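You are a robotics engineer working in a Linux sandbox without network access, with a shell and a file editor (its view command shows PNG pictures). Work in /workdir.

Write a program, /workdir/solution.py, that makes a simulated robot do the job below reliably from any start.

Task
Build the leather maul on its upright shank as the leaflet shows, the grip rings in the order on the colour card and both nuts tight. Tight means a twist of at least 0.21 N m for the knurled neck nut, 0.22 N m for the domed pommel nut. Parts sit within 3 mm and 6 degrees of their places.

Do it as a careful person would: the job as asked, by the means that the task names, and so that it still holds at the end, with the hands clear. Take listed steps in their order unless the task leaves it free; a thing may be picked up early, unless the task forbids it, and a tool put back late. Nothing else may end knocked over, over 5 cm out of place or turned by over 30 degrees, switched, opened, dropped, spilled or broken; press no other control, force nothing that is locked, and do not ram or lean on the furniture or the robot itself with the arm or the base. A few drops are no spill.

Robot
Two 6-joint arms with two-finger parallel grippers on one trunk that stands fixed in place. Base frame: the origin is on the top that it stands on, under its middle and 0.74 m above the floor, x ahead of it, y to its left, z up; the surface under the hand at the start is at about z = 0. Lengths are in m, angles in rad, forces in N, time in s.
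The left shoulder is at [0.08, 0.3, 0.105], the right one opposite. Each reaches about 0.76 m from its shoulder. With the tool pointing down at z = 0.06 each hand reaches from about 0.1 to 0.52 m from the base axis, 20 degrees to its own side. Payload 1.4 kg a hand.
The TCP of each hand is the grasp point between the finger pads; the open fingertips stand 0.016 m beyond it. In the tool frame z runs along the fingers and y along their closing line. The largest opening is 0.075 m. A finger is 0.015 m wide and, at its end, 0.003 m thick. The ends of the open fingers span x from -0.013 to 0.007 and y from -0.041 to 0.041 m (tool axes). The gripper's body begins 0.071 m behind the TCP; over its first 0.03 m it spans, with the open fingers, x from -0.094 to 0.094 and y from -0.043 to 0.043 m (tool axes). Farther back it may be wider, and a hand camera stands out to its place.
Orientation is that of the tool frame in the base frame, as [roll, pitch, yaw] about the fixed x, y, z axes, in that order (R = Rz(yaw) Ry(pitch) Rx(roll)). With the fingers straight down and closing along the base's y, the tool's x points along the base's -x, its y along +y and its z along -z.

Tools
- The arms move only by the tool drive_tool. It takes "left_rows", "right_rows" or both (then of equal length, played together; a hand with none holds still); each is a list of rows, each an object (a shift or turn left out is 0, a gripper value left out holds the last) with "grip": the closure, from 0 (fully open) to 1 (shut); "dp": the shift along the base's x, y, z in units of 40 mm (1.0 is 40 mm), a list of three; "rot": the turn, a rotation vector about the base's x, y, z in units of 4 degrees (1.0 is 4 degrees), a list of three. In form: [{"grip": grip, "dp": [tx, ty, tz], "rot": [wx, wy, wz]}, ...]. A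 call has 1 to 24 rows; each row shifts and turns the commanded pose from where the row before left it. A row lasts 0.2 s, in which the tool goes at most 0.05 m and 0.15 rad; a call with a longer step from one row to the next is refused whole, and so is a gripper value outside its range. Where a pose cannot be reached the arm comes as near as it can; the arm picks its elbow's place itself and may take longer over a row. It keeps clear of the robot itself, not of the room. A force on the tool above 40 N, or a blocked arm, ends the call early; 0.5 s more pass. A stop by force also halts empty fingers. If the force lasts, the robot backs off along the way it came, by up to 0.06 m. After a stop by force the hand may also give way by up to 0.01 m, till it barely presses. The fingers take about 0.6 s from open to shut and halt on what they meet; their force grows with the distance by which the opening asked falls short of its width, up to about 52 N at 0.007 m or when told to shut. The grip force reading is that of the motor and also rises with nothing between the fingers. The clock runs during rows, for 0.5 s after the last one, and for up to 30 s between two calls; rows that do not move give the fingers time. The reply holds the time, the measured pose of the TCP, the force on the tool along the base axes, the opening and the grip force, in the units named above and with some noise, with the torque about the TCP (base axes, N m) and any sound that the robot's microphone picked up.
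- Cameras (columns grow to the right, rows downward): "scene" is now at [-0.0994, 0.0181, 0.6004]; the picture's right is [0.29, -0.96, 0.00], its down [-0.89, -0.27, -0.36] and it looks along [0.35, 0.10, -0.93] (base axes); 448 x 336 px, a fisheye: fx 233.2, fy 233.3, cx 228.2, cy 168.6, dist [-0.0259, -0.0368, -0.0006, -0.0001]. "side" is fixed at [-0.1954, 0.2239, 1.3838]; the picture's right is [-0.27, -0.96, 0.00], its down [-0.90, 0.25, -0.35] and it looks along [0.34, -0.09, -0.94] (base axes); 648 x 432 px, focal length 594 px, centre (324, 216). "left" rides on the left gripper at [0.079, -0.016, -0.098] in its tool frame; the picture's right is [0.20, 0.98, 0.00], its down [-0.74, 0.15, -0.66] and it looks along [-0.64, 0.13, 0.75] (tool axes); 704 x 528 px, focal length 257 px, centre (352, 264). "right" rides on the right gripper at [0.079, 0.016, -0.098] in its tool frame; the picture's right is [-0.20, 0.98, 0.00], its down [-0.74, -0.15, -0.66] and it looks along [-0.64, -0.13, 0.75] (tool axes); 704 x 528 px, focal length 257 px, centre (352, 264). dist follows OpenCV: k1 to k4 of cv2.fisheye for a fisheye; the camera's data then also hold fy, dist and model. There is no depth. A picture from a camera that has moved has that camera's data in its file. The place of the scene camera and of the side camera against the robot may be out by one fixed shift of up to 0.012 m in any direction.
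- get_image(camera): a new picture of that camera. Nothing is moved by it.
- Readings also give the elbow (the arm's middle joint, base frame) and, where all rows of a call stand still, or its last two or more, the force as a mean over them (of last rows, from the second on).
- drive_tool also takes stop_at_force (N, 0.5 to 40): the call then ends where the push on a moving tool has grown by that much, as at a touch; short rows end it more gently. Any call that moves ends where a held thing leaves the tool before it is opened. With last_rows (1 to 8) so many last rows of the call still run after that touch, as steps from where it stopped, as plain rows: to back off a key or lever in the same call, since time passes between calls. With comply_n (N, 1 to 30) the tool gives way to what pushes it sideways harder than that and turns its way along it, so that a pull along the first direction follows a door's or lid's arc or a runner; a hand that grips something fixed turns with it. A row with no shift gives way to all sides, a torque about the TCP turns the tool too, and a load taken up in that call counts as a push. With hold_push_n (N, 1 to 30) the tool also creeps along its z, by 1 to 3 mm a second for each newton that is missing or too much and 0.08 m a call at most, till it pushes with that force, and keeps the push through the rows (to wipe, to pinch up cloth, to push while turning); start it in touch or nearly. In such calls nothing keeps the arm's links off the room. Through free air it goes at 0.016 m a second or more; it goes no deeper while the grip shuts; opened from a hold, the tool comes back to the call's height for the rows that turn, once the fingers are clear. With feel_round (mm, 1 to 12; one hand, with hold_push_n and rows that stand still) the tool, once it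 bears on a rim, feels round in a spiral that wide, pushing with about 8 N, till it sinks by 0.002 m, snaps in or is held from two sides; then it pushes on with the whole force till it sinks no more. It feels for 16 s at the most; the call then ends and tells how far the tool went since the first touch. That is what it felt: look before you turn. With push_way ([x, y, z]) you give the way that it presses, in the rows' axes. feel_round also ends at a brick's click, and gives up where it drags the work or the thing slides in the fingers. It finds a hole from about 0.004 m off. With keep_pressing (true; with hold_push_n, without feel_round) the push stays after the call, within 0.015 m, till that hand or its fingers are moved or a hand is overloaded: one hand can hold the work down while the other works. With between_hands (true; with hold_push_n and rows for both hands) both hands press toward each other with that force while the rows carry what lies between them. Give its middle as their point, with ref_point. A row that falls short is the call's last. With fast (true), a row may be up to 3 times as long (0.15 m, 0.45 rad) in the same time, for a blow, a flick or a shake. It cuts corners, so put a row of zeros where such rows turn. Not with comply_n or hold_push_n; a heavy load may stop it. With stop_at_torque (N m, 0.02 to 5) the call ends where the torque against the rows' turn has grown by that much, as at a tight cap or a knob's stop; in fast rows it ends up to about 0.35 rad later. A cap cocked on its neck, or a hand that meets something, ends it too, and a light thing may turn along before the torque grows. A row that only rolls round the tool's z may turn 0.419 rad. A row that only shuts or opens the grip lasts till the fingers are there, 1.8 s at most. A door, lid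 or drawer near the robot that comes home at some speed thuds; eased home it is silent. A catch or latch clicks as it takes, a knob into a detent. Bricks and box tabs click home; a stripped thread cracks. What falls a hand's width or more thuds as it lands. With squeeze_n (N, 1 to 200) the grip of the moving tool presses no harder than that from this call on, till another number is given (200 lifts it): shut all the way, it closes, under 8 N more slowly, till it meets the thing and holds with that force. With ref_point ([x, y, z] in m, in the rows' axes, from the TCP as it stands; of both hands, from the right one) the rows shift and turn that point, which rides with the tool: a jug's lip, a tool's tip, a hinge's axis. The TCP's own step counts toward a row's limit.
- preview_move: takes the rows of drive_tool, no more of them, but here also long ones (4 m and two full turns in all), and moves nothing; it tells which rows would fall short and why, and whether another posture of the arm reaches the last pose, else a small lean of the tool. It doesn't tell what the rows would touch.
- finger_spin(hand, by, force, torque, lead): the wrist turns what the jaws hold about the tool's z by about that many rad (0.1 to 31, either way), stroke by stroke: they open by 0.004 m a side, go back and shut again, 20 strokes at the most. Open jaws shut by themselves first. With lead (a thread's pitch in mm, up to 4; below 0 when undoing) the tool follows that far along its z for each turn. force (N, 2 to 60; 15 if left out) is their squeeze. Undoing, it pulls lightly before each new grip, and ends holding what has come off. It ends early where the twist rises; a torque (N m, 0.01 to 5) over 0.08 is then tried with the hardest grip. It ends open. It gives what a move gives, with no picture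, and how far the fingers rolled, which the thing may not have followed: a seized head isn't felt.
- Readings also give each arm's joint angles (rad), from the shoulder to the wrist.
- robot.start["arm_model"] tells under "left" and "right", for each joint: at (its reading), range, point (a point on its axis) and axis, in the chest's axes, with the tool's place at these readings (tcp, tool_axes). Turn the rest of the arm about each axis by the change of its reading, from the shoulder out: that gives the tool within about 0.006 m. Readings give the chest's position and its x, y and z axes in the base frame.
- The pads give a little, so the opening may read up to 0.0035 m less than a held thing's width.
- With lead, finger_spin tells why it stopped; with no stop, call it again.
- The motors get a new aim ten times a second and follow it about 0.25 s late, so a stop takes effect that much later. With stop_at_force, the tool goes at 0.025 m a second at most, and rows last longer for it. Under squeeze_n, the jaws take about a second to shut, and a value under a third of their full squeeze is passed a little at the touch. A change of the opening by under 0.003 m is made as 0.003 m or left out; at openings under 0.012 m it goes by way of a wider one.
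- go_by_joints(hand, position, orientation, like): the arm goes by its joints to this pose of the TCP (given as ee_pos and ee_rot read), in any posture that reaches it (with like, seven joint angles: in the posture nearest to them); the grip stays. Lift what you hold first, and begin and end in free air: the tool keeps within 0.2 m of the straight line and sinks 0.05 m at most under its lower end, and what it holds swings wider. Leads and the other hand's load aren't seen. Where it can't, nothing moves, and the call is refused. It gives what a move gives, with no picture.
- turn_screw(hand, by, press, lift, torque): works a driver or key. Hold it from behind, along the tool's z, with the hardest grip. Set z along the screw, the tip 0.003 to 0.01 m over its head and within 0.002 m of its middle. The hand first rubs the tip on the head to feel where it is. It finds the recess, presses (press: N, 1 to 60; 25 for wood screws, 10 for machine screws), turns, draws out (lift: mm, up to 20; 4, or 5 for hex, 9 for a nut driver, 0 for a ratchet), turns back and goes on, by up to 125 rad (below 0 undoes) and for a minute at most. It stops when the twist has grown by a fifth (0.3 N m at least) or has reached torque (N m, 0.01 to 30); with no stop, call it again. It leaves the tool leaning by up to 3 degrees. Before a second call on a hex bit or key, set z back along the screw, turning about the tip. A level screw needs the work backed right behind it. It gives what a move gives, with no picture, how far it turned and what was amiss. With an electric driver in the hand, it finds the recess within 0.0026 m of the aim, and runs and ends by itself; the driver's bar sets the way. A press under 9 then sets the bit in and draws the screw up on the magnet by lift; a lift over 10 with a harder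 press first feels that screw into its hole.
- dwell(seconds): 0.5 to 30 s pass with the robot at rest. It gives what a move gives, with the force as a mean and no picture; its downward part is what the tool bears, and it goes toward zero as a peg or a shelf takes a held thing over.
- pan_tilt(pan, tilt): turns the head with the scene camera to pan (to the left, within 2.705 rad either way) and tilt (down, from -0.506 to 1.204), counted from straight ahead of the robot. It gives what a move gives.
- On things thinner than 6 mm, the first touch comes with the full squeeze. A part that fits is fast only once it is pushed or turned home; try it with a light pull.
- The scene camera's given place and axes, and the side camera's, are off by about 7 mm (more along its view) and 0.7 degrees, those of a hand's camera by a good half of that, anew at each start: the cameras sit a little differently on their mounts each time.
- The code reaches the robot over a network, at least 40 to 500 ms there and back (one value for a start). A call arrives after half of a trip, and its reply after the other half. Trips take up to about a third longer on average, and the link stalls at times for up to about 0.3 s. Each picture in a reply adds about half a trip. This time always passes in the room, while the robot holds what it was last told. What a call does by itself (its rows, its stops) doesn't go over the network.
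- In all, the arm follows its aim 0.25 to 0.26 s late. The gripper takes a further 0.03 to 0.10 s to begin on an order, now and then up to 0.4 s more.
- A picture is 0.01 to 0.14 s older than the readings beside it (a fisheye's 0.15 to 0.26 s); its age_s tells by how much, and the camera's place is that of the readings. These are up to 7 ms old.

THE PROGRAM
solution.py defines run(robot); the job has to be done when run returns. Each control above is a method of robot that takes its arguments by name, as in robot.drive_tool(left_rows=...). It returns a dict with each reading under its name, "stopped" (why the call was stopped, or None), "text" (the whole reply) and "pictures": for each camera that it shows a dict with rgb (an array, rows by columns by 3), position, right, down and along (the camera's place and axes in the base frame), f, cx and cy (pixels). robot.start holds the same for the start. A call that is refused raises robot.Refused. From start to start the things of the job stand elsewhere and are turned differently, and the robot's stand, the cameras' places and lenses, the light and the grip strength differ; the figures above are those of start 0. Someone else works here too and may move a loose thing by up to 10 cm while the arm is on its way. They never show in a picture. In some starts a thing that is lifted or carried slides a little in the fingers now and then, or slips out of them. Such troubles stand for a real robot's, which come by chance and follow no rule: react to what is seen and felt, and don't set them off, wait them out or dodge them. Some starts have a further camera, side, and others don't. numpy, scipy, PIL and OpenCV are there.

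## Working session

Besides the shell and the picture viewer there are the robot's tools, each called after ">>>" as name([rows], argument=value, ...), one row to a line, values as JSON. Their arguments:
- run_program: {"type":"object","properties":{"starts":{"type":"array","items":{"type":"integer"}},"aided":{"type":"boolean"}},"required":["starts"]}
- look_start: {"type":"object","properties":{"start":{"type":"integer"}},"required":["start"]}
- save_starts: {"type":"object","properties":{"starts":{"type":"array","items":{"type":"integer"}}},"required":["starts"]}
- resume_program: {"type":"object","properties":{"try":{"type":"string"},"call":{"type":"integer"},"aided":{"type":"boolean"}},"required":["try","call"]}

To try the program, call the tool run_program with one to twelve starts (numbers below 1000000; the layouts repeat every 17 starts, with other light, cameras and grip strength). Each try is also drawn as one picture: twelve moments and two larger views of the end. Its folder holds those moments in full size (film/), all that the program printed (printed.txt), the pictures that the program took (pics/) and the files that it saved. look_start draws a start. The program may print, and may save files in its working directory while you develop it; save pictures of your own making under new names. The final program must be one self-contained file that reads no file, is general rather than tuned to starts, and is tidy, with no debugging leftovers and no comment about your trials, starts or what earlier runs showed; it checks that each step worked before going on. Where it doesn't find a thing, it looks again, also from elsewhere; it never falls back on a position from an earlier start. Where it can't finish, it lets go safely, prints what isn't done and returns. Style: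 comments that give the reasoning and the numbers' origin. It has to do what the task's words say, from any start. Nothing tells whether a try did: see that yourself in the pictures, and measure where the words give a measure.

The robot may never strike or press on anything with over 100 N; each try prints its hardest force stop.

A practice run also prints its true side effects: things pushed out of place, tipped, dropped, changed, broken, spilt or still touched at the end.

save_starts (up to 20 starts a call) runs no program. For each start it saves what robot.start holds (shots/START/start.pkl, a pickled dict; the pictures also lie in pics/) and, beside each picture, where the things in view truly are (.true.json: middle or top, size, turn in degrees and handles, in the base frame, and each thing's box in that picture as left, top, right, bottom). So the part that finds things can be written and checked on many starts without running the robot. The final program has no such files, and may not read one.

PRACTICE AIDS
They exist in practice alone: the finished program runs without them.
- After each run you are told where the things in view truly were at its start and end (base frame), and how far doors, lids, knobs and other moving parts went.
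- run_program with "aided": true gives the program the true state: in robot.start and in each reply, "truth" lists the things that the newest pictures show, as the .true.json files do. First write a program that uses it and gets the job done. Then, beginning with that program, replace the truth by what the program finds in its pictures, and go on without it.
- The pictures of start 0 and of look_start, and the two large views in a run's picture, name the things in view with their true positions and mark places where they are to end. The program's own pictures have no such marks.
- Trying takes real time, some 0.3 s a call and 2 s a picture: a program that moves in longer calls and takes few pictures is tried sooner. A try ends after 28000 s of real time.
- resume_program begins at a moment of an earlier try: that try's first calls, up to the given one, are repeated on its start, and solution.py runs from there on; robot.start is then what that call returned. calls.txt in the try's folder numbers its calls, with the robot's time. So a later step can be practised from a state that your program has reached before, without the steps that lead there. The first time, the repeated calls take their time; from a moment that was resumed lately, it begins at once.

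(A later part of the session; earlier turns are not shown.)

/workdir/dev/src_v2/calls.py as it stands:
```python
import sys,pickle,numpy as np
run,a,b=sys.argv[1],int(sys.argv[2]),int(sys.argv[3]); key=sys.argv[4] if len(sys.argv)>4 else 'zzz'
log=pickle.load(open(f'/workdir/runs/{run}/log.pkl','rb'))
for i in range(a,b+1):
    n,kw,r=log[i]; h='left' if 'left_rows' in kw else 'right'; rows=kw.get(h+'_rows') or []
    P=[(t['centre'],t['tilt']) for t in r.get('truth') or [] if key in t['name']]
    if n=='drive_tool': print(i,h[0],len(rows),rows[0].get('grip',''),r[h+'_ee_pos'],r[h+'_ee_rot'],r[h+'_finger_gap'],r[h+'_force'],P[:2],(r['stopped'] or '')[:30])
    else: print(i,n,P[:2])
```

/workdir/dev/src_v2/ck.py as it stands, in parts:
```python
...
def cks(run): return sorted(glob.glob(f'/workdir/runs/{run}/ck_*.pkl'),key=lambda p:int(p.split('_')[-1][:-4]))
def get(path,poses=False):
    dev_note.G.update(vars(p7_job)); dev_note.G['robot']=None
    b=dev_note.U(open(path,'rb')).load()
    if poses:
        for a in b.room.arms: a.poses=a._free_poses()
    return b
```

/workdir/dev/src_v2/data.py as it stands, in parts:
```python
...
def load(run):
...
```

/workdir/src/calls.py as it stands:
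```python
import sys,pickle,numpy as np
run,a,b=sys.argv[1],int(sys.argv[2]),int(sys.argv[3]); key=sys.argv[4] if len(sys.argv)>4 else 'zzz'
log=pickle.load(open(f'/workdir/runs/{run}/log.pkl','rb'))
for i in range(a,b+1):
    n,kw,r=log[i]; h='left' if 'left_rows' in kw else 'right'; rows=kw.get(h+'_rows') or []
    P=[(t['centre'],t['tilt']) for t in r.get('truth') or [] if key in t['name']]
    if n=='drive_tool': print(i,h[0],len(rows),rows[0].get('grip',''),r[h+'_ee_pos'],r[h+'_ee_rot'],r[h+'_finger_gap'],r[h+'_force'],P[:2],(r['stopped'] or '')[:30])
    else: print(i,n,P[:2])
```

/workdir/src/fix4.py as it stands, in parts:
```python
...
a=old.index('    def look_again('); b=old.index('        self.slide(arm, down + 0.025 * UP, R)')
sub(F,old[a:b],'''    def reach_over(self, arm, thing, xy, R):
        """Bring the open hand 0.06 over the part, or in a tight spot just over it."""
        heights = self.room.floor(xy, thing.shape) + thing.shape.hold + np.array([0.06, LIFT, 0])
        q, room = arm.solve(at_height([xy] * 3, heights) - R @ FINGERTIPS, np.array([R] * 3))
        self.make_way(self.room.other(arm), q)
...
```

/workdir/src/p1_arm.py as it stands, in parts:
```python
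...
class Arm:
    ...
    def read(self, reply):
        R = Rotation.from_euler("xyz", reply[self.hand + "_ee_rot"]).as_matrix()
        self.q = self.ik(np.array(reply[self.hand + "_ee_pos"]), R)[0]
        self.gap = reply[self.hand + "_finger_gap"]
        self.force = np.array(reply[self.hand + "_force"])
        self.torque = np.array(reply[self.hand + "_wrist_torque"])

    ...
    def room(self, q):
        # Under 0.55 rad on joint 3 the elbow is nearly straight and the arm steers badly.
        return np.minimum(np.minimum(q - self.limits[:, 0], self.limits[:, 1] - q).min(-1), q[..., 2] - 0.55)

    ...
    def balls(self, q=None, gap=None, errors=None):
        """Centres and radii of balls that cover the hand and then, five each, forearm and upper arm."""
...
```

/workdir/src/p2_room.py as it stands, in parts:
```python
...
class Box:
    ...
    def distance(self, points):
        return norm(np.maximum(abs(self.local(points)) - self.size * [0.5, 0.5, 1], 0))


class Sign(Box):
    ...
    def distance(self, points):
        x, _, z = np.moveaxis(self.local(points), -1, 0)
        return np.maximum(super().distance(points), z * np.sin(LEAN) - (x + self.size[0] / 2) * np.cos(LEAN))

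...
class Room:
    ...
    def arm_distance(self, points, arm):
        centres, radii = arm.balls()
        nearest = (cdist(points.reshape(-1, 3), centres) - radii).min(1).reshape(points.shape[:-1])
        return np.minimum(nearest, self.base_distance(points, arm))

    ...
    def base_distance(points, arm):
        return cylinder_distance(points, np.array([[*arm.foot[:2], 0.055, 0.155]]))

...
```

```bash
cd /workdir/runs; grep -v "assign\|scan \|rod " 031_start53/notes.txt | grep -n -B10 -A3 -m2 "cannot reach" | cut -c1-220; cd ../src; python3 calls.py 031_start53 552 566 | cut -c1-260; cat t27.py
```

```text
202-[923s #538] let go 0
203-[925s #539] checkpoint on
204-[925s #540]    rise 0.5 0.75 this view 0.5 0.75
205-[925s #540] checkpoint 10
206-[925s #540] plan 10 ring [ 0.4  -0.04] -0.077 right
207-[925s #540] relay [ 0.4  -0.04] [ 0.42 -0.04]
208-[942s #551] take ring left -3 10 off [ 0.48 -0.4  -0.15] map [-2.09 -0.4 ]
209-[945s #553] gap 30.7
210-[945s #553] carry False 0.015
211-[968s #563] checkpoint 10
212:[969s #564] TROUBLE the left arm cannot reach there
213-[969s #564] checkpoint 10
214:[970s #565] TROUBLE the left arm cannot reach there
215-[970s #565] checkpoint 10
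216-[970s #566] TROUBLE the left arm cannot reach there
217-[970s #566] checkpoint 10
552 l 1 1.0 [0.3985, -0.0509, 0.0215] [-3.094, 0.23, 3.13] 0.0307 [-1.7, 0.4, 0.7] [] 
553 l 4  [0.3977, -0.0515, 0.0634] [-3.092, 0.236, 3.128] 0.0307 [-1.5, 1.0, -0.8] [] 
554 r 11  [0.1975, -0.3662, 0.2814] [-3.141, 0.828, 2.679] 0.0751 [0.3, 0.7, 0.7] [] 
555 l 18  [0.2569, -0.0722, 0.3333] [-2.906, 0.817, 2.014] 0.0307 [-2.6, 2.1, -3.8] [] 
556 l 15  [0.4532, 0.156, 0.2287] [-3.122, 0.457, 2.759] 0.0307 [0.0, 0.0, -1.3] [] 
557 l 13  [0.4172, -0.0483, 0.0644] [3.103, 0.232, 1.927] 0.0307 [0.6, 0.2, 0.5] [] 
558 l 2  [0.4149, -0.0484, 0.0528] [3.113, 0.22, 1.916] 0.0307 [1.3, -1.7, 0.3] [] 
559 l 3  [0.415, -0.0492, 0.0318] [3.112, 0.234, 1.913] 0.0307 [1.2, -1.1, 0.6] [] 
560 l 2  [0.4151, -0.0498, 0.0336] [3.108, 0.236, 1.913] 0.0307 [-1.0, 2.4, -0.4] [] 
561 l 5  [0.4157, -0.0505, 0.0221] [3.11, 0.236, 1.913] 0.0307 [1.0, -0.3, 1.4] [] 
562 l 1 0.36 [0.4158, -0.0504, 0.0221] [3.112, 0.238, 1.915] 0.0476 [1.5, -0.8, 0.8] [] 
563 l 4  [0.4163, -0.0503, 0.0602] [3.107, 0.248, 1.918] 0.0476 [-2.6, 3.2, -0.3] [] 
564 l 1 0.0 [0.4158, -0.0508, 0.0607] [3.103, 0.246, 1.916] 0.0748 [-0.9, -0.8, 0.6] [] 
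565 l 1 0.0 [0.416, -0.051, 0.0605] [3.103, 0.246, 1.916] 0.0748 [-0.5, 0.2, 1.0] [] 
566 l 1 0.0 [0.416, -0.051, 0.0604] [3.103, 0.246, 1.916] 0.0748 [0.0, 0.5, -0.1] [] 
# offline planner test on all layouts, from the truth
import sys,glob,pickle,json,time
from p7_job import *
import dev_note; dev_note.QUIET[0]=True
SH={'maul head':HEAD,'wide brass washer':WIDE_WASHER,'leather grip ring':RING,'small brass washer':SMALL_WASHER,'knurled neck nut':NECK_NUT,'domed pommel nut':POMMEL}
sys.path.insert(0,'/workdir/dev'); import stats
class Rb: pass
for n in (map(int,sys.argv[1:]) if len(sys.argv)>1 else range(17)):
    r=Rb(); r.start=pickle.load(open(f'/workdir/shots/{n}/start.pkl','rb')); b=Builder(r); room=b.room; room.doubt=0; T=stats.truth(n); T=list(T.values()) if isinstance(T,dict) else T
    for t in T:
        xy=np.array(t['centre'][:2])
        if t['name'] in SH: room.add(Thing(xy,SH[t['name']],.001))
        elif 'shank' in t['name']: room.plate=Box(xy,0,PLATE)
        elif 'card' in t['name']: room.card=Sign(xy,(t['yaw']+90)*DEG,CARD_SIZE)
        elif 'leaflet' in t['name']: room.leaflet=Sign(xy,(t['yaw']+90)*DEG,LEAFLET_SIZE)
    if not room.plate:
        v=View(r.start['pictures']['scene']); p,s=best_pose([v],plate_template(PLATE,.008),grid(np.arange(.2,.45,.008),np.arange(-.3,.31,.008),np.arange(-90,90,15)*DEG)); room.plate=Box(p[:2],p[2],PLATE)
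    out=[]; t0=time.time()
    for t in sorted(room.things,key=lambda t:ORDER.index(t.shape)):
        room.built=SEATS[ORDER.index(t.shape)]
        m,arm,pitch,a,c=b.direct_plan(t,t.xy); s=f'{t.shape.name[0]}{arm.hand[0].upper()}{m:.1f}'
        if m<.15:
            rp=b.relay_plan(t,max(2*m,.1)); s+=('>'+rp[0].hand[0].upper()+f'{b.at_table(rp[0],t.xy,t,[rp[2]])[1][0]:.1f}') if rp else f'>NONE{t.xy}'
        if m<.15 and rp:
            arm,a,pitch,(xy,c)=rp; sh=t.shape; R=aim(a,pitch); p=at_height(t.xy,sh.hold)-R@FINGERTIPS; arm.load=Load(sh,(at_height(t.xy,sh.middle)-p)@R,R.T,None); arm.gap=2*sh.radius; arm.q=arm.solve(p+.032*UP,R)[0]
            keep=room.things; room.things=[x for x in keep if x is not t]; goal=at_height(xy,LIFT+sh.middle)-aim(c,pitch)@arm.load.centre
            legs=b.low_way(arm,goal,c,pitch); s+=f'[p{pitch/DEG:.0f} {xy.round(2)} y{a/DEG:.0f}>{c/DEG:.0f} m{b.direct_plan(t,xy)[0]:.1f} {legs and [len(l) for l in legs]}]'; room.things=keep; arm.load=None
        elif m>=.15:
            sh=t.shape; R=aim(a,pitch); p=at_height(t.xy,sh.hold)-R@FINGERTIPS; arm.load=Load(sh,(at_height(t.xy,sh.middle)-p)@R,R.T,None); arm.gap=2*sh.radius; arm.q=arm.solve(p+.032*UP,R)[0]
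            keep=room.things; room.things=[x for x in keep if x is not t]; c+=FIRST_TURN/2*(sh is POMMEL); goal=at_height(room.plate.xy,TIP+HOVER+sh.middle)-aim(c,pitch)@arm.load.centre
            t1=time.time(); legs=b.low_way(arm,goal,c,pitch); s+=('/%d'%(100*norm(arm.tool(legs[1][-1])[0][:2]-goal[:2])) if legs else '/NO')+('!' if time.time()-t1>.5 else ''); room.things=keep; arm.load=None
        room.things=[x for x in room.things if x is not t]
        out.append(s) if m<.6 or 'NO' in s else 0
    room.things=[]
    for i in(2,13):
        room.built=SEATS[i+1]; arm,p,y=b.swing_plan(ORDER[i],SEATS[i]+ORDER[i].middle+NUTS[ORDER[i]][2]); out.append(f'|{arm.hand[0]}{p/DEG:.0f}/{(y[0]-y[1])/DEG:.0f}')
    print(n,room.plate.xy,len(out)-2,' '.join(out),f'{time.time()-t0:.0f}s',flush=True)
```

```bash
cd /workdir/runs; grep -v "assign\|scan \|rod \|checkpoint" 031_start62/notes.txt | grep -B7 -A2 "TROUBLE" | cut -c1-250 | head -70
```

```text
[204s #101]    TRUE along,side,up [-0.72  0.71  6.  ] tilt 0 model up 5.813
[208s #102] sunk 12.021 [  0.27   0.92 -12.02] [ 0.6 -1.  -0.4]
[213s #105] let down 80.094 83.454 [-0.1 -0.1 -0.5]
[214s #106] let go 0
[216s #108]    rise 1.0 0.638 this view 1.0 0.638
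[216s #108] plan 2 neck nut [ 0.16 -0.26] 0.663 left
[233s #117]    ! drive_tool left hand out of reach, approached as far as the arm can: row 4 (row 4: the arm would meet the other arm; short by 0.005 m and 0.0 rad) the right upper arm leant on something, up to 4 N
[233s #117] TROUBLE the left arm was stopped (left hand out of reach, approached as far as the arm can: row 4 (row 4: the arm would meet the other arm; short by 0.005 m and 0.0 rad))
[234s #118]    ! drive_tool the right upper arm leant on something, up to 9 N
[236s #119]    ! drive_tool left hand out of reach, approached as far as the arm can: row 4 (row 4: the arm would meet the other arm; short by 0.003 m and 0.0 rad)
[236s #119] TROUBLE the left arm was stopped (left hand out of reach, approached as far as the arm can: row 4 (row 4: the arm would meet the other arm; short by 0.003 m and 0.0 rad))
[250s #125] plan 2 neck nut [ 0.16 -0.26] 0.265 left
[272s #137]    ! drive_tool left hand out of reach, approached as far as the arm can: row 1 (row 1: the arm would meet the other arm; short by 0.005 m and 0.0 rad)
[272s #137] TROUBLE the left arm was stopped (left hand out of reach, approached as far as the arm can: row 1 (row 1: the arm would meet the other arm; short by 0.005 m and 0.0 rad))
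[274s #138]    ! drive_tool the right upper arm leant on something, up to 7 N
[288s #143] plan 2 neck nut [ 0.16 -0.26] 0.17 left
[319s #154]    ! drive_tool left hand out of reach, approached as far as the arm can: row 2 (row 2: the arm would meet the other arm; short by 0.007 m and 0.0 rad)
[319s #154] TROUBLE the left arm was stopped (left hand out of reach, approached as far as the arm can: row 2 (row 2: the arm would meet the other arm; short by 0.007 m and 0.0 rad))
[320s #155]    ! drive_tool the right upper arm leant on something, up to 10 N
[335s #160] plan 2 neck nut [ 0.16 -0.26] 0.115 left
--
[1214s #646] aimed [ 0.1  -0.38  7.77]
[1214s #647]    TRUE along,side,up [0.09 1.41 8.  ] tilt 0 model up 7.792
[1218s #648] sunk 14.558 [  0.18   0.13 -14.56] [ 0.3 -0.1  0.4]
[1218s #648] let down 14.558 17.0 [ 0.3 -0.1  0.4]
[1220s #649] let go 0
[1222s #651]    rise 0.5 0.741 this view 0.5 0.741
[1222s #651] plan 13 pommel nut [0.42 0.03] 0.262 left
[1236s #657] TROUBLE the pommel nut is no longer where it was
[1254s #663] plan 13 pommel nut [0.43 0.04] 0.527 left
[1268s #672] take pommel nut left -98 35 off [-0.93  0.18  1.39] map [-0.13 -0.34]
```

```bash
cd /workdir/src; python3 calls.py 031_start62 108 172 | cut -c1-200; grep -v "assign\|scan \|rod \|checkpoint" ../runs/031_start62/notes.txt | sed -n '/#160\]/,/#185\]/p' | cut -c1-200; cat ../runs/031_start62/printed.txt | head; grep -l "leant" ../runs/0[23]*/notes.txt; grep -h "leant" ../runs/0[23]*/notes.txt | cut -c1-200 | tail -20
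```

```text
108 get_image []
109 r 9  [0.2085, -0.3182, 0.2786] [-3.102, 0.798, 3.098] 0.0748 [0.1, 0.2, -0.3] [] 
110 l 1 0.35199999999999987 [0.2822, 0.0674, 0.156] [-3.091, 0.613, 2.393] 0.0506 [1.1, -0.6, -0.2] [] 
111 r 2  [0.2043, -0.3188, 0.279] [-3.102, 0.801, 3.098] 0.0748 [0.7, 1.1, 0.8] [] 
112 r 2  [0.204, -0.3187, 0.2778] [-3.089, 0.801, 3.107] 0.0748 [0.4, 0.0, 0.2] [] 
113 l 5  [0.242, 0.0109, 0.1736] [-3.119, 0.705, 2.1] 0.0475 [0.3, 1.4, 0.3] [] 
114 l 15  [0.1602, -0.2476, 0.0599] [-3.091, 0.707, 1.204] 0.0475 [0.1, 1.3, -0.6] [] 
115 get_image []
116 l 2  [0.159, -0.2467, 0.045] [-3.073, 0.696, 1.206] 0.0475 [0.1, 1.6, 0.9] [] 
117 l 5  [0.1582, -0.2507, 0.0287] [-3.082, 0.712, 1.197] 0.0475 [1.6, 0.7, 1.4] [] 
118 l 1 0.0 [0.1657, -0.2513, 0.0291] [-3.089, 0.723, 1.206] 0.0746 [1.0, -1.3, 1.4] [] 
119 l 5  [0.1546, -0.2458, 0.0718] [-3.066, 0.689, 1.198] 0.0746 [-0.2, 1.6, -0.1] [] 
120 l 1 0.0 [0.1544, -0.2459, 0.0722] [-3.068, 0.689, 1.198] 0.0746 [-0.1, 1.2, -0.2] [] 
121 l 14  [0.2921, -0.0535, 0.2477] [-3.089, 0.733, 1.656] 0.0746 [-0.9, -0.2, 0.4] [] 
122 l 24  [0.1992, 0.3609, 0.2713] [-3.107, 0.745, -2.684] 0.0746 [-0.4, 0.5, -0.6] [] 
123 l 3  [0.195, 0.3627, 0.2697] [-3.108, 0.743, -2.662] 0.0746 [0.2, -0.8, 0.3] [] 
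124 r 1 0.0 [0.204, -0.3186, 0.2776] [-3.089, 0.801, 3.107] 0.0748 [0.7, 0.1, 0.3] [] 
125 r 5  [0.1888, -0.3705, 0.2771] [-3.085, 0.792, 2.765] 0.0748 [0.5, 0.9, -0.1] [] 
126 r 5  [0.2059, -0.319, 0.2779] [-3.105, 0.804, 3.088] 0.0748 [-0.5, -0.5, 0.7] [] 
127 l 1 0.35199999999999987 [0.1939, 0.3624, 0.2693] [-3.108, 0.743, -2.655] 0.0495 [-1.6, 0.8, -0.2] [] 
128 r 2  [0.2053, -0.3182, 0.2769] [-3.094, 0.797, 3.105] 0.0748 [1.0, -1.9, 1.3] [] 
129 l 20  [0.3641, 0.0805, 0.3044] [3.06, 0.874, 2.337] 0.0495 [-0.5, 0.9, -1.2] [] 
130 l 23  [0.1617, -0.2481, 0.0607] [-3.088, 0.708, 1.21] 0.0495 [-0.6, 1.3, 0.9] [] 
131 get_image []
132 l 3  [0.1592, -0.2482, 0.0436] [-3.075, 0.7, 1.206] 0.0495 [0.9, -3.1, 0.6] [] 
133 l 2  [0.1597, -0.2474, 0.0423] [-3.074, 0.697, 1.206] 0.0495 [-0.6, -1.1, 0.1] [] 
134 l 2  [0.1591, -0.2462, 0.0404] [-3.075, 0.7, 1.208] 0.0495 [0.3, -0.9, 0.4] [] 
135 l 4  [0.1595, -0.2474, 0.028] [-3.084, 0.71, 1.202] 0.0495 [-0.3, -1.2, 0.3] [] 
136 l 2  [0.1594, -0.2484, 0.026] [-3.085, 0.71, 1.201] 0.0495 [-0.4, -0.4, 0.4] [] 
137 l 2  [0.1594, -0.2484, 0.026] [-3.085, 0.71, 1.201] 0.0495 [-0.1, 1.4, 0.1] [] 
138 l 1 0.0 [0.1677, -0.2501, 0.0274] [-3.1, 0.716, 1.211] 0.0746 [1.6, 0.1, 0.1] [] 
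139 l 5  [0.1523, -0.2453, 0.0728] [-3.072, 0.688, 1.197] 0.0746 [-0.2, -0.9, -0.9] [] 
140 l 20  [0.3581, 0.0302, 0.2819] [-2.873, 0.874, 2.409] 0.0746 [-0.4, 0.1, 0.2] [] 
141 l 21  [0.1969, 0.3614, 0.2711] [-3.116, 0.746, -2.665] 0.0746 [-0.8, -0.4, 0.2] [] 
142 r 1 0.0 [0.2052, -0.318, 0.2771] [-3.094, 0.797, 3.107] 0.0748 [-0.3, -0.5, 0.4] [] 
143 r 5  [0.1877, -0.3709, 0.2778] [-3.088, 0.801, 2.757] 0.0748 [-0.8, 1.0, -1.0] [] 
144 r 9  [0.2024, -0.2634, 0.2773] [-3.11, 0.792, -2.847] 0.0748 [0.1, -0.1, -0.3] [] 
145 l 1 0.35199999999999987 [0.1957, 0.3613, 0.2712] [-3.11, 0.745, -2.66] 0.0495 [0.2, 0.1, 0.6] [] 
146 r 5  [0.2042, -0.3178, 0.278] [-3.1, 0.801, 3.1] 0.0748 [-0.5, -1.1, 0.6] [] 
147 l 24  [0.3916, 0.0804, 0.2238] [-3.105, 0.705, 2.489] 0.0495 [1.9, 0.4, 1.0] [] 
148 l 22  [0.1576, -0.247, 0.0559] [-3.086, 0.689, 1.576] 0.0495 [-0.1, 0.4, 0.3] [] 
149 get_image []
150 l 22  [0.1253, -0.1045, 0.0965] [3.141, -0.016, -3.117] 0.0495 [-0.5, -0.1, -1.1] [] 
151 get_image []
152 l 22  [0.1584, -0.2446, 0.0603] [-3.07, 0.696, 1.585] 0.0495 [-0.3, -0.7, 0.6] [] 
153 l 2  [0.1582, -0.2467, 0.0477] [-3.079, 0.691, 1.572] 0.0495 [0.4, -0.1, 0.2] [] 
154 l 5  [0.1584, -0.2475, 0.0441] [-3.08, 0.696, 1.572] 0.0495 [0.5, 0.0, 0.6] [] 
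155 l 1 0.0 [0.17, -0.2471, 0.0441] [-3.094, 0.708, 1.596] 0.0744 [1.5, 0.6, 0.8] [] 
156 l 4  [0.1527, -0.2439, 0.0734] [-3.07, 0.667, 1.56] 0.0746 [0.1, 0.9, -0.4] [] 
157 l 24  [0.3732, 0.1589, 0.2636] [-3.09, 0.723, 2.674] 0.0746 [1.0, -1.8, -0.1] [] 
158 l 22  [0.1887, 0.3591, 0.2752] [-3.103, 0.763, -2.674] 0.0746 [0.2, 0.2, -0.6] [] 
159 r 1 0.0 [0.2043, -0.3178, 0.278] [-3.1, 0.801, 3.1] 0.0748 [0.5, -0.2, -0.2] [] 
160 r 5  [0.1885, -0.3731, 0.2779] [-3.088, 0.796, 2.759] 0.0748 [0.1, 0.0, -1.0] [] 
161 r 1 0.35199999999999987 [0.189, -0.3739, 0.2789] [-3.086, 0.794, 2.754] 0.0488 [0.2, -0.5, 0.1] [] 
162 r 15  [0.1614, -0.2654, 0.0792] [-3.141, -0.316, 2.714] 0.0488 [-0.2, -0.8, 0.2] [] 
163 get_image []
164 r 4  [0.1577, -0.2638, 0.0428] [-3.136, -0.328, 2.711] 0.0488 [-0.3, -0.9, 0.9] [] 
165 r 5  [0.1561, -0.2633, 0.0172] [3.138, -0.33, 2.714] 0.0488 [0.0, 0.0, 0.5] [] 
166 r 1 1.0 [0.1553, -0.2633, 0.0173] [3.136, -0.333, 2.717] 0.0319 [0.2, -1.0, 0.7] [] 
167 r 4  [0.156, -0.2631, 0.0527] [3.138, -0.333, 2.711] 0.0319 [1.0, -0.5, -2.3] [] 
168 r 6  [0.1761, -0.2412, 0.0654] [3.13, -0.323, -3.138] 0.0319 [-0.5, -1.4, -0.6] [] 
169 r 2  [0.1743, -0.243, 0.063] [3.141, -0.328, -3.122] 0.0319 [0.7, 0.4, -1.8] [] 
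170 r 2  [0.1732, -0.2426, 0.0528] [-3.138, -0.327, -3.128] 0.0319 [-0.9, -1.3, 1.0] [] 
171 r 3  [0.1717, -0.2431, 0.0291] [-3.14, -0.325, -3.126] 0.0319 [1.2, -0.7, 0.2] [] 
172 r 5  [0.1728, -0.2434, 0.0173] [-3.138, -0.331, -3.131] 0.0319 [1.0, 0.7, 2.0] [] 
[335s #160] plan 2 neck nut [ 0.16 -0.26] 0.115 left
[335s #160] relay [ 0.16 -0.26] [ 0.18 -0.24]
[345s #165] take neck nut right -27 -20 off [-0.49  0.82 -0.05] map [ 0.41 -0.12]
[348s #167] gap 31.9
[348s #167] carry [5, 1, 1] 0.021
[394s #192] fallen 5 0.083 [ 0.18 -0.24  0.01] [0. 0. 1.]
[394s #192] plan 2 neck nut [ 0.18 -0.24] 0.92 left
[416s #201] take neck nut left -77 35 off [-0.4  -0.28  0.86] map [-0.04 -0.08]
[420s #203] gap 31.9
[420s #203] carry [11, 8, 5] 0.008
[432s #210]    part [-2. -1.] 0.0 0.643
[432s #210] align [-0.81  1.92  0.  ]
[437s #213] aimed [-0.28  0.33  6.29]
[437s #214]    TRUE along,side,up [-0.69 -0.71  6.  ] tilt 1 model up 6.278
[440s #215] sunk 11.692 [ -0.93   0.63 -11.69] [ 0.9 -0.7  0.7]
[446s #218] let down 82.19 83.454 [ 0.  -1.1 -0.4]
[448s #219] let go 0
[450s #220] close in left 55.0 [   9.05 -100.95]
[471s #230] stroke 3 -0.7 31.9 [0.1, 0.0, 0.01] [ 0.2 -0.6  0.8] [ 0.37 -1.15  0.09] 58.5
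[471s #230]    TRUE nut [(0.105, -166.0, 1), (0.11, -91.0, 1)]
[487s #239] stroke 3 -0.7 31.9 [0.02, 0.02, 0.02] [-2.1  0.1 -0.5] [ 1.44 -0.71 -0.29] 59.2
[487s #239]    TRUE nut [(0.105, 84.0, 1), (0.11, -91.0, 1)]
[499s #245] stroke 3 -0.9 31.7 [0.07, 0.04, 0.06] [-0.2 -0.6 -0.5] [ 0.32 -0.42  0.65] 58.7
[499s #245]    TRUE nut [(0.104, -26.0, 1), (0.11, -91.0, 0)]
[513s #252] stroke 3 -0.9 31.7 [0.02, 0.08, 0.03] [0.  1.1 1.1] [ 0.33 -0.71 -0.11] 59.4
[513s #252]    TRUE nut [(0.103, -136.0, 0), (0.11, -91.0, 0)]
[525s #258] stroke 3 -0.9 31.7 [0.03, 0.03, 0.03] [-1.3  0.9  1. ] [-0.32 -0.42  0.69] 59.0
[525s #258]    TRUE nut [(0.103, 114.0, 0), (0.11, -91.0, 0)]
[539s #265] stroke 3 -0.9 31.7 [0.0, 0.1, 0.0] [-0.6  0.6 -0.9] [ 0.41 -0.19 -0.5 ] 59.0
[539s #265]    TRUE nut [(0.102, 4.0, 0), (0.11, -91.0, 0)]
[552s #272] stroke 3 -0.7 31.9 [0.06, 0.03, 0.03] [ 0.   0.4 -1. ] [ 0.04 -0.49  0.  ] 59.0
[552s #272]    TRUE nut [(0.102, -106.0, 1), (0.11, -91.0, 1)]
[566s #279] stroke 3 -0.7 31.9 [0.04, 0.06, 0.02] [-0.8  0.8 -0.8] [ 0.28  0.01 -0.25] 59.4
[566s #279]    TRUE nut [(0.101, 143.0, 0), (0.11, -91.0, 0)]
[578s #285] stroke 3 -0.7 31.9 [0.02, 0.03, 0.04] [-1.5  0.5  0.5] [ 0.54 -0.58  0.67] 59.1
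[578s #285]    TRUE nut [(0.101, 33.0, 1), (0.11, -91.0, 1)]
[591s #291] stroke 3 -0.7 31.9 [0.07, 0.07, 0.05] [ 0.4 -0.6 -0.8] [ 0.31  0.42 -0.53] 59.5
[591s #291]    TRUE nut [(0.1, -76.0, 0), (0.11, -91.0, 0)]
[604s #298] stroke 3 -0.7 31.9 [0.01, 0.05, 0.04] [-1.8  1.4 -0.2] [ 0.63  0.33 -0.24] 58.8
[604s #298]    TRUE nut [(0.1, 174.0, 0), (0.11, -91.0, 0)]
[616s #304] stroke 3 -0.9 31.7 [0.09, 0.05, 0.03] [-1.3  1.1  0.4] [-0.9  -1.31  1.21] 59.1
[616s #304]    TRUE nut [(0.099, 64.0, 1), (0.11, -91.0, 1)]
[629s #310] stroke 3 -0.9 31.7 [0.02, 0.0, 0.1] [-2.8  0.5 -0.1] [ 0.32 -0.38 -0.1 ] 58.4
[629s #310]    TRUE nut [(0.099, -46.0, 1), (0.11, -91.0, 0)]
[643s #317] stroke 3 -0.9 31.7 [0.03, 0.03, 0.04] [-1.   1.5 -0.1] [-0.19 -0.79  0.4 ] 59.1
[643s #317]    TRUE nut [(0.098, -156.0, 0), (0.11, -91.0, 0)]
[657s #325] stroke 3 -0.9 31.7 [0.04, 0.07, 0.05] [-2.3  1.1  0.3] [-0.61 -1.4   0.54] 59.3
[657s #325]    TRUE nut [(0.098, 94.0, 0), (0.11, -91.0, 0)]
[671s #332] stroke 3 -0.7 31.9 [0.05, 0.05, 0.02] [-1.   1.3  0.1] [ 0.35 -0.27 -0.26] 58.7
[671s #332]    TRUE nut [(0.097, -17.0, 0), (0.11, -91.0, 0)]
[683s #338] stroke 3 -1.1 31.5 [0.06, 0.03, 0.02] [-0.8  0.8  1.2] [-0.42 -1.11  1.09] 59.1
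[683s #338]    TRUE nut [(0.097, -127.0, 0), (0.11, -91.0, 0)]
[697s #345] stroke 3 -0.7 31.9 [0.04, 0.02, 0.01] [-0.4  0.8  1.1] [ 0.64 -0.37  0.22] 59.0
[697s #345]    TRUE nut [(0.096, 123.0, 1), (0.11, -91.0, 1)]
[711s #352] stroke 3 -0.7 31.9 [0.05, 0.08, 0.05] [-1.8  1.9  0.7] [ 0.34 -0.37 -0.26] 58.8
[711s #352]    TRUE nut [(0.096, 13.0, 1), (0.11, -91.0, 1)]
[723s #358] stroke 3 -0.7 31.7 [0.03, 0.14, 0.4] [-1.4 -0.3  0.8] [0.4  0.65 0.5 ] 59.0
[723s #358]    TRUE nut [(0.095, -77.0, 0), (0.11, -92.0, 0)]
[733s #364] stroke 1 -0.7 31.7 [0.33] [-1.6 -0.6  0.8] [0.76 0.57 0.02] 56.8
[733s #364]    TRUE nut [(0.095, -77.0, 0), (0.11, -92.0, 0)]
[740s #369] stroke 1 -0.7 31.7 [0.53] [-0.6 -2.8  0.2] [ 1.59 -0.58  0.14] 59.1
[740s #369]    TRUE nut [(0.095, -77.0, 0), (0.11, -92.0, 0)]
[742s #371] let go 0
[744s #373]    rise 0.5 0.799 this view 0.5 0.799
[744s #373] plan 3 ring [ 0.44 -0.17] 0.92 right
[760s #381] take ring right 19 35 off [1.01 0.39 0.16] map [-0.12 -0.25]
[763s #383] gap 30.8
[767s #384] carry [8, 8, 5] 0.023
[780s #392]    part [ 0.25 -1.  ] 0.0 0.938
[780s #392] align [ 0.25 -3.01  0.  ]
[787s #397] aimed [-0.19 -0.86  7.09]
[787s #398]    TRUE along,side,up [0. 0. 7.] tilt 0 model up 7.101
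[790s #399] sunk 12.405 [  0.36   0.17 -12.4 ] [0.2 0.7 0.6]
[796s #402] let down 84.403 83.454 [0.4 0.1 0.6]
[797s #403] let go 0
[799s #405]    rise 0.5 0.822 this view 0.5 0.822
[799s #405] plan 4 ring [0.51 0.22] 0.92 left
[810s #411] take ring left -10 35 off [0.88 0.42 2.48] map [ 0.01 -0.1 ]
[813s #413] gap 30.4
[818s #414] carry [10, 8, 5] 0.029
[833s #423]    part [-2.25  1.  ] 0.0 0.868
[833s #423] align [-0.36 -0.89  0.  ]
[837s #425] aimed [ 0.08 -0.03  5.71]
[837s #426]    TRUE along,side,up [0. 0. 7.] tilt 0 model up 5.709
[840s #427] sunk 11.661 [ -0.18  -0.34 -11.66] [ 1.4 -0.1 -0.1]
[846s #430] let down 82.805 83.454 [ 0.6 -1.4  0.4]
[847s #431] let go 0
[849s #433]    rise -0.5 0.787 this view -0.5 0.787
[849s #433] plan 5 ring [ 0.28 -0.18] 0.92 left
[866s #441] take ring left -65 35 off [0.03 0.36 1.22] map [-1.77 -1.47]
[870s #443] gap 30.8
[870s #443] carry [5, 8, 5] 0.036
[882s #450]    part [-1.25 -1.  ] 0.0 0.986
[882s #450] align [1.  0.9 0. ]
[889s #455] aimed [ 0.05 -0.14  7.09]
[889s #456]    TRUE along,side,up [-0.03  1.43  7.  ] tilt 0 model up 7.098
[892s #457] sunk 13.521 [  0.56  -0.51 -13.52] [ 0.2 -1.1  0.6]
[898s #460] let down 83.087 83.454 [ 0.5 -0.5  1. ]
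[899s #461] let go 0
[901s #463]    rise 0.0 0.905 this view 0.0 0.905
[901s #463] plan 6 ring [0.36 0.28] 0.893 left
[912s #469] take ring left 4 35 off [0.62 0.24 1.3 ] map [ 0.05 -0.04]
[915s #471] gap 30.6
[915s #471] carry [12, 8, 5] 0.037
[924s #477]    part [1.25 0.5 ] 3.0 0.91
[924s #477] align [ 0.59 -1.35  0.  ]
[931s #482] aimed [ 0.02 -0.18  5.98]
[931s #483]    TRUE along,side,up [ 0.03 -1.41  6.  ] tilt 0 model up 5.998
[934s #484] sunk 11.181 [  0.37   0.11 -11.18] [-0.1 -1.1  0.1]
[940s #487] let down 77.491 77.0 [-0.5  1.1 -1.5]
[942s #488] let go 0
[944s #490]    rise -0.5 0.919 this view -0.5 0.919
[944s #490] plan 7 ring [0.35 0.35] 0.92 left
[953s #495] take ring left 10 35 off [ 0.2  -0.65  1.74] map [-0.02  0.09]
[957s #497] gap 30.6
[957s #497] carry [14, 8, 5] 0.038
[966s #503]    part [-0.75  0.5 ] 3.0 0.982
[966s #503] align [-0.95 -0.8   0.  ]
[971s #506] aimed [-0.18  0.18  5.63]
[971s #507]    TRUE along,side,up [-0.7  -0.71  7.  ] tilt 0 model up 5.657
[974s #508] sunk 10.558 [ -0.32   0.62 -10.56] [ 0.9 -0.6  1. ]
[978s #510] let down 67.773 67.0 [0.6 0.1 0.5]
[980s #511] let go 0
[982s #513]    rise -0.5 0.899 this view -0.5 0.899
[982s #513] plan 8 ring [ 0.21 -0.32] 0.669 right
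[994s #519] take ring right 68 30 off [0.17 0.05 0.38] map [ 0.   -0.08]
[997s #521] gap 30.6
[1002s #522] carry [11, 8, 5] 0.02
[1013s #528]    part [ 2.  -0.5] -3.0 0.91
[1013s #528] align [ 1.61 -2.3   0.  ]
[1020s #533] aimed [ 0.02 -1.05  9.46]
[1020s #534]    TRUE along,side,up [-0.66  0.76 10.  ] tilt 0 model up 9.504
[1024s #535] sunk 13.847 [  0.93   0.15 -13.85] [0.4 0.2 0.5]
[1027s #537] let down 54.659 57.0 [0.5 0.  0.9]
[1029s #538] let go 0
[1031s #540]    rise 0.5 0.818 this view 0.5 0.818
[1031s #540] plan 9 ring [ 0.36 -0.16] 0.92 left
[1054s #551] take ring left -57 35 off [ 0.23 -0.01  1.03] map [0.07 0.06]
[1057s #553] gap 30.8
[1057s #553] carry [9, 8, 5] 0.017
[1070s #560]    part [-1.  -0.5] 0.0 0.985
[1070s #560] align [1.51 3.03 0.  ]
[1077s #565] aimed [-0.88  0.48  6.94]
[1077s #566]    TRUE along,side,up [-1.45  1.37  7.  ] tilt 0 model up 6.948
[1081s #567] sunk 12.672 [  0.64  -1.44 -12.67] [0.2 0.1 0.5]
[1083s #568] let down 43.703 47.0 [ 0.1 -1.  -1. ]
[1084s #569] let go 0
[1086s #571]    rise 0.0 0.878 this view 0.0 0.878
[1086s #571] plan 10 ring [ 0.32 -0.24] 0.92 right
[1095s #576] take ring right 13 35 off [ 0.43 -0.07  0.04] map [-0.08  0.94]
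[1099s #578] gap 30.6
[1103s #579] carry [9, 8, 5] 0.036
[1115s #586]    part [ 0.  -1.5] 0.0 0.87
[1115s #586] align [ 0.79 -2.61  0.  ]
[1121s #591] aimed [-0.17 -0.57  5.35]
[1121s #592]    TRUE along,side,up [-0.57  2.17  5.  ] tilt 0 model up 5.355
[1125s #593] sunk 10.509 [  0.37  -0.5  -10.51] [0.9 0.8 0.8]
[1127s #594] let down 38.631 37.0 [0.4 0.1 0.5]
[1128s #595] let go 0
[1130s #597]    rise 0.5 0.765 this view 0.5 0.765
[1130s #597] plan 11 ring [0.41 0.21] 0.92 left
[1139s #602] take ring left -15 35 off [-0.92 -0.4   1.72] map [-0.21 -0.02]
[1143s #604] gap 30.8
[1148s #605] carry [7, 8, 5] 0.041
[1162s #614]    part [-1.  0.] -3.0 0.849
[1162s #614] align [0.52 1.8  0.  ]
[1169s #619] aimed [-0.3  -0.12  6.78]
[1169s #620]    TRUE along,side,up [-1.41 -0.02  7.  ] tilt 0 model up 6.794
[1173s #621] sunk 12.806 [ -0.31  -0.43 -12.81] [ 0.6 -1.2  0.2]
[1174s #622] let down 26.755 27.0 [ 0.1 -0.4  0.4]
[1176s #623] let go 0
[1178s #625]    rise 0.0 0.875 this view 0.0 0.875
[1178s #625] plan 12 small washer [ 0.41 -0.08] 0.872 right
[1190s #632] take small washer right 82 30 off [ 0.23 -0.8   0.16] map [-0.34 -0.38]
[1193s #634] gap 30.6
[1197s #635] carry [7, 8, 5] 0.031
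[1208s #641]    part [ 3. -1.] -3.0 0.87
[1208s #641] align [ 0.69 -2.39  0.  ]
[1214s #646] aimed [ 0.1  -0.38  7.77]
[1214s #647]    TRUE along,side,up [0.09 1.41 8.  ] tilt 0 model up 7.792
[1218s #648] sunk 14.558 [  0.18   0.13 -14.56] [ 0.3 -0.1  0.4]
[1218s #648] let down 14.558 17.0 [ 0.3 -0.1  0.4]
[1220s #649] let go 0
[1222s #651]    rise 0.5 0.741 this view 0.5 0.741
[1222s #651] plan 13 pommel nut [0.42 0.03] 0.262 left
[1236s #657] TROUBLE the pommel nut is no longer where it was
[1254s #663] plan 13 pommel nut [0.43 0.04] 0.527 left
[1268s #672] take pommel nut left -98 35 off [-0.93  0.18  1.39] map [-0.13 -0.34]
[1271s #674] gap 35.2
[1271s #674] carry [7, 11, 5] 0.017
[1287s #684]    part [-0.5 -1. ] 0.0 0.894
[1287s #684] align [-0.7   0.88  0.  ]
[1291s #686] aimed [ 0.15 -0.13  5.94]
[1291s #687]    TRUE along,side,up [ 0.39 -0.92  6.  ] tilt 0 model up 5.946
[1294s #688] sunk 4.461 [-0.29  0.88 -4.46] [ 1.  -0.2  1.2]
[1303s #691] pulled 1.209 [-0.3 -0.8 -7.4]
[1305s #693] let go 0
[1307s #694] close in left 55.0 [   8.73 -101.27]
[1325s #703] stroke 3 -1.0 35.0 [0.07, 0.05, 0.0] [-0.4  0.6 -0.9] [ 0.48 -0.38 -0.63] 59.2
[1325s #703]    TRUE nut [(0.218, 178.0, 1), (0.11, -91.0, 1)]
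[1338s #710] stroke 3 -1.2 34.8 [0.05, 0.05, 0.03] [-0.6  1.3  1.1] [-0.88 -0.51  1.55] 59.0
[1338s #710]    TRUE nut [(0.218, 69.0, 1), (0.11, -91.0, 1)]
[1352s #717] stroke 3 -1.2 34.8 [0.06, 0.04, 0.06] [-0.2  0.3  0.3] [ 0.48 -1.08 -0.04] 58.8
[1352s #717]    TRUE nut [(0.217, -41.0, 1), (0.11, -91.0, 1)]
[1366s #724] stroke 3 -0.8 35.2 [0.03, 0.1, 0.05] [-0.8  0.7  0.1] [ 0.65 -1.91  1.37] 58.5
[1366s #724]    TRUE nut [(0.217, -151.0, 2), (0.11, -91.0, 2)]
[1380s #731] stroke 3 -1.0 35.0 [0.03, 0.07, 0.07] [-3.   1.3 -0.7] [ 0.47  0.55 -0.02] 59.4
[1380s #731]    TRUE nut [(0.216, 100.0, 1), (0.11, -91.0, 1)]
[1394s #738] stroke 3 -0.8 35.2 [0.02, 0.03, 0.04] [-0.6  1.1  0.6] [-1.65  0.43  0.8 ] 59.4
[1394s #738]    TRUE nut [(0.216, -9.0, 1), (0.11, -91.0, 1)]
[1406s #744] stroke 3 -1.0 35.0 [0.03, 0.05, 0.03] [-0.2  0.6  0.5] [-0.13 -0.77  0.51] 58.3
[1406s #744]    TRUE nut [(0.215, -119.0, 1), (0.11, -91.0, 1)]
[1419s #750] stroke 3 -1.0 35.0 [0.06, 0.04, 0.04] [1.4 0.5 1.2] [-0.63  0.35 -0.33] 59.5
[1419s #750]    TRUE nut [(0.215, 132.0, 1), (0.11, -91.0, 1)]
[1432s #757] stroke 3 -1.2 34.8 [0.04, 0.04, 0.05] [-0.3  1.9  0.9] [0.28 0.05 0.1 ] 58.5
[1432s #757]    TRUE nut [(0.215, 22.0, 1), (0.11, -91.0, 1)]
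[1448s #765] stroke 3 -1.2 34.8 [0.05, 0.03, 0.04] [0.7 1.2 0.9] [ 0.3  -0.75  0.66] 58.3
[1448s #765]    TRUE nut [(0.214, -87.0, 1), (0.11, -91.0, 1)]
[1461s #772] stroke 3 -1.0 35.0 [0.04, 0.03, 0.05] [-3.2  1.2  0.6] [ 0.19 -1.06  1.57] 58.7
[1461s #772]    TRUE nut [(0.214, 163.0, 1), (0.11, -91.0, 1)]
[1475s #779] stroke 3 -1.0 35.0 [0.02, 0.05, 0.01] [-1.3  0.8  0.3] [ 1.08 -0.85  0.93] 58.6
[1475s #779]    TRUE nut [(0.214, 53.0, 1), (0.11, -91.0, 1)]
[1488s #786] stroke 3 -0.8 35.2 [-0.02, -0.02, 0.08] [-2.3  1.5 -0.1] [ 0.98 -0.54  0.83] 59.3
[1488s #786]    TRUE nut [(0.213, -56.0, 1), (0.11, -91.0, 1)]
[1502s #793] stroke 3 -1.0 35.0 [0.04, 0.06, 0.0] [-2.2  1.   0.5] [ 1.38 -0.64  1.21] 58.9
[1502s #793]    TRUE nut [(0.213, -166.0, 1), (0.11, -91.0, 1)]
[1516s #800] stroke 3 -0.8 35.0 [0.04, 0.05, 0.04] [-1.3  0.9  0.2] [-0.13 -0.04  0.92] 59.0
[1516s #800]    TRUE nut [(0.212, 84.0, 1), (0.11, -91.0, 1)]
[1530s #807] stroke 3 -1.2 34.8 [-0.02, 0.03, 0.02] [-0.9  1.1  0.2] [ 1.32 -0.3   0.25] 58.9
[1530s #807]    TRUE nut [(0.212, -25.0, 1), (0.11, -91.0, 1)]
[1543s #814] stroke 3 -1.2 34.8 [0.07, 0.05, 0.03] [-0.1 -0.1  0.3] [0.09 0.69 0.06] 58.7
[1543s #814]    TRUE nut [(0.212, -135.0, 1), (0.11, -91.0, 1)]
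[1558s #822] stroke 3 -1.0 35.0 [0.04, 0.01, -0.02] [-1.   1.   0.3] [ 1.01  0.9  -0.32] 59.3
[1558s #822]    TRUE nut [(0.211, 115.0, 1), (0.11, -91.0, 1)]
[1572s #829] stroke 3 -1.2 34.8 [0.06, 0.07, 0.07] [-1.   0.9  1.5] [ 0.4  -0.32  0.61] 58.9
[1572s #829]    TRUE nut [(0.211, 5.0, 1), (0.11, -91.0, 1)]
[1583s #835] stroke 3 -0.8 35.2 [0.25] [-0.5 -1.3  3.1] [-0.   2.4 -0.3] 58.7
[1583s #835]    TRUE nut [(0.211, -30.0, 0), (0.11, -91.0, 0)]
[1590s #840] stroke 1 -0.8 34.8 [0.32] [-0.8 -0.9 -0.5] [ 3.07  1.7  -0.54] 57.6
[1590s #840]    TRUE nut [(0.211, -46.0, 0), (0.11, -91.0, 0)]
[1595s #844] stroke 1 -1.5 34.8 [0.58] [-2.2  0.1  0.8] [2.32 3.49 0.25] 58.7
[1595s #844]    TRUE nut [(0.211, -64.0, 0), (0.11, -92.0, 0)]
[1598s #846] let go 0
[1600s #848]    rise -2.0 0.901 this view -2.0 0.901
Trying again: the left arm was stopped (left hand out of reach, approached as far as the arm can: row 4 (row 4: the arm would meet the other arm; short by 0.005 m and 0.0 rad)).
Trying again: the left arm was stopped (left hand out of reach, approached as far as the arm can: row 4 (row 4: the arm would meet the other arm; short by 0.003 m and 0.0 rad)).
Trying again: the left arm was stopped (left hand out of reach, approached as far as the arm can: row 1 (row 1: the arm would meet the other arm; short by 0.005 m and 0.0 rad)).
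Trying again: the left arm was stopped (left hand out of reach, approached as far as the arm can: row 2 (row 2: the arm would meet the other arm; short by 0.007 m and 0.0 rad)).
Trying again: the pommel nut is no longer where it was.
end [1606.1, 851] 101 907
../runs/020_start3/notes.txt
../runs/031_start62/notes.txt
[1197s #590]    ! drive_tool right hand out of reach, approached as far as the arm can: row 4 (row 4: the arm would meet the other arm; short by 0.007 m and 0.0 rad) the right wrist leant on something
[233s #117]    ! drive_tool left hand out of reach, approached as far as the arm can: row 4 (row 4: the arm would meet the other arm; short by 0.005 m and 0.0 rad) the right upper arm leant on somethi
[234s #118]    ! drive_tool the right upper arm leant on something, up to 9 N
[274s #138]    ! drive_tool the right upper arm leant on something, up to 7 N
[320s #155]    ! drive_tool the right upper arm leant on something, up to 10 N
```

```bash
cd /workdir/src; cat t35.py | head -40; cat ck.py; grep -n "^11[3-9]\|^13[0-2]\|^15[0-5]" ../runs/031_start62/calls.txt | cut -c1-150; ls ../runs/031_start62/pics/*.png | sed -n 20,40p | xargs -n1 basename | tr '\n' ' '
```

```text
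from ck import *
np.set_printoptions(precision=3,suppress=True,linewidth=200)
b=get(cks('029_start36')[-1]); room=b.room
log=pickle.load(open('/workdir/runs/029_start36/log.pkl','rb'))
for n,kw,r in log[-6:]:
    arm=room.arms[0]; arm.read(r); arm.load=None
    c,rad=arm.balls(); d=room.distance(c)-rad
    p,R=arm.tool(); print(n,len(kw.get('left_rows',[])),p,heading(R),np.degrees(np.arccos(-R[2,2])).round(),arm.force,d[:17].round(3))
print(room.plate.xy,room.built)
import sys,glob,pickle
import p7_job,dev_note
from p7_job import *
def cks(run): return sorted(glob.glob(f'/workdir/runs/{run}/ck_*.pkl'),key=lambda p:int(p.split('_')[-1][:-4]))
def get(path,poses=False):
    dev_note.G.update(vars(p7_job)); dev_note.G['robot']=None
    b=dev_note.U(open(path,'rb')).load()
    if poses:
        for a in b.room.arms: a.poses=a._free_poses()
    return b
113:113 225.7 s drive_tool
114:114 229.5 s drive_tool
115:115 229.7 s get_image
116:116 231.2 s drive_tool
117:117 232.8 s drive_tool
118:118 233.9 s drive_tool
119:119 235.5 s drive_tool
130:130 264.6 s drive_tool
131:131 264.9 s get_image
132:132 266.6 s drive_tool
150:150 310.6 s drive_tool
151:151 310.9 s get_image
152:152 316.5 s drive_tool
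153:153 317.7 s drive_tool
154:154 318.9 s drive_tool
155:155 320.1 s drive_tool
062_left.png 064_left.png 069_right.png 088_right.png 090_left.png 093_right.png 105_right.png 109_left.png 122_left.png 123_right.png 126_left.png 134_left.png 142_left.png 161_left.png 181_left.png 183_left.png 197_right.png 217_right.png 220_right.png 222_right.png 224_right.png 
```

```bash
cd /workdir/src; cat > t36.py <<'E'
from ck import *
np.set_printoptions(precision=3,suppress=True,linewidth=200)
b=get(cks('031_start62')[-1]); room=b.room
log=pickle.load(open('/workdir/runs/031_start62/log.pkl','rb'))
print(len(log), log[0][0])
print([a.errors[9:12] for a in room.arms])
for n,kw,r in log:
    pass
for i,(n,kw,r) in enumerate(log):
    if i+1 in (114,116,117,118,119,136,137,138,139,152,153,154,155):
        arm=room.arms[0]; arm.read(r); arm.load=None; room.arms[1].read(r)
        c,rad=arm.balls(); c0,_=arm.balls(errors=0*arm.errors)
        o=room.arms[1]
        print(i+1,n,round(arm.gap,3),'true tip',c[0],c[5],'read',c0[0],c0[5],'box',(room.guarded[1].distance(c0)-rad)[:17].min().round(3),(room.guarded[1].distance(c0)-rad)[:17].argmin(),'cyl',(room.base_distance(c0,o)-rad).min().round(3), 'arm',(room.arm_distance(c0,o)-rad).min().round(3),(room.arm_distance(c0,o)-rad).argmin(), o.q, r['text'][-200:] if 'leant' in r['text'] else '')
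E
python3 t36.py | cut -c1-330; for f in 134 142 161 181 183; do python3 -c "
import json;d=json.load(open('/workdir/runs/031_start62/pics/${f}_left.json'));print($f,d['position'],d['along'])"; done
```

```text
852 start
[array([ 0.003, -0.001, -0.002]), array([ 0.017,  0.001, -0.006])]
114 drive_tool 0.048 true tip [0.274 0.013 0.169] [ 0.229 -0.011  0.167] read [0.269 0.016 0.167] [ 0.224 -0.009  0.168] box 0.238 5 cyl 0.268 arm 0.223 13 [-0.12  -0.791  1.774  1.356 -0.009 -0.059] 
134 [0.1869, 0.1407, 0.192] [0.7699, -0.5865, -0.2515]
142 [0.1941, -0.1282, 0.0844] [-0.2637, -0.9512, -0.16]
161 [0.1955, -0.1282, 0.0848] [-0.2612, -0.9522, -0.1587]
181 [0.1465, -0.1237, 0.0823] [0.0946, -0.9798, -0.1763]
183 [0.0481, -0.1227, 0.196] [0.6281, 0.1469, -0.7641]Traceback (most recent call last):
  File "/workdir/src/t36.py", line 11, in <module>
    arm=room.arms[0]; arm.read(r); arm.load=None; room.arms[1].read(r)
                      ~~~~~~~~^^^
  File "/workdir/src/p1_arm.py", line 138, in read
    R = Rotation.from_euler("xyz", reply[self.hand + "_ee_rot"]).as_matrix()
                                   ~~~~~^^^^^^^^^^^^^^^^^^^^^^^
KeyError: 'left_ee_rot'
```

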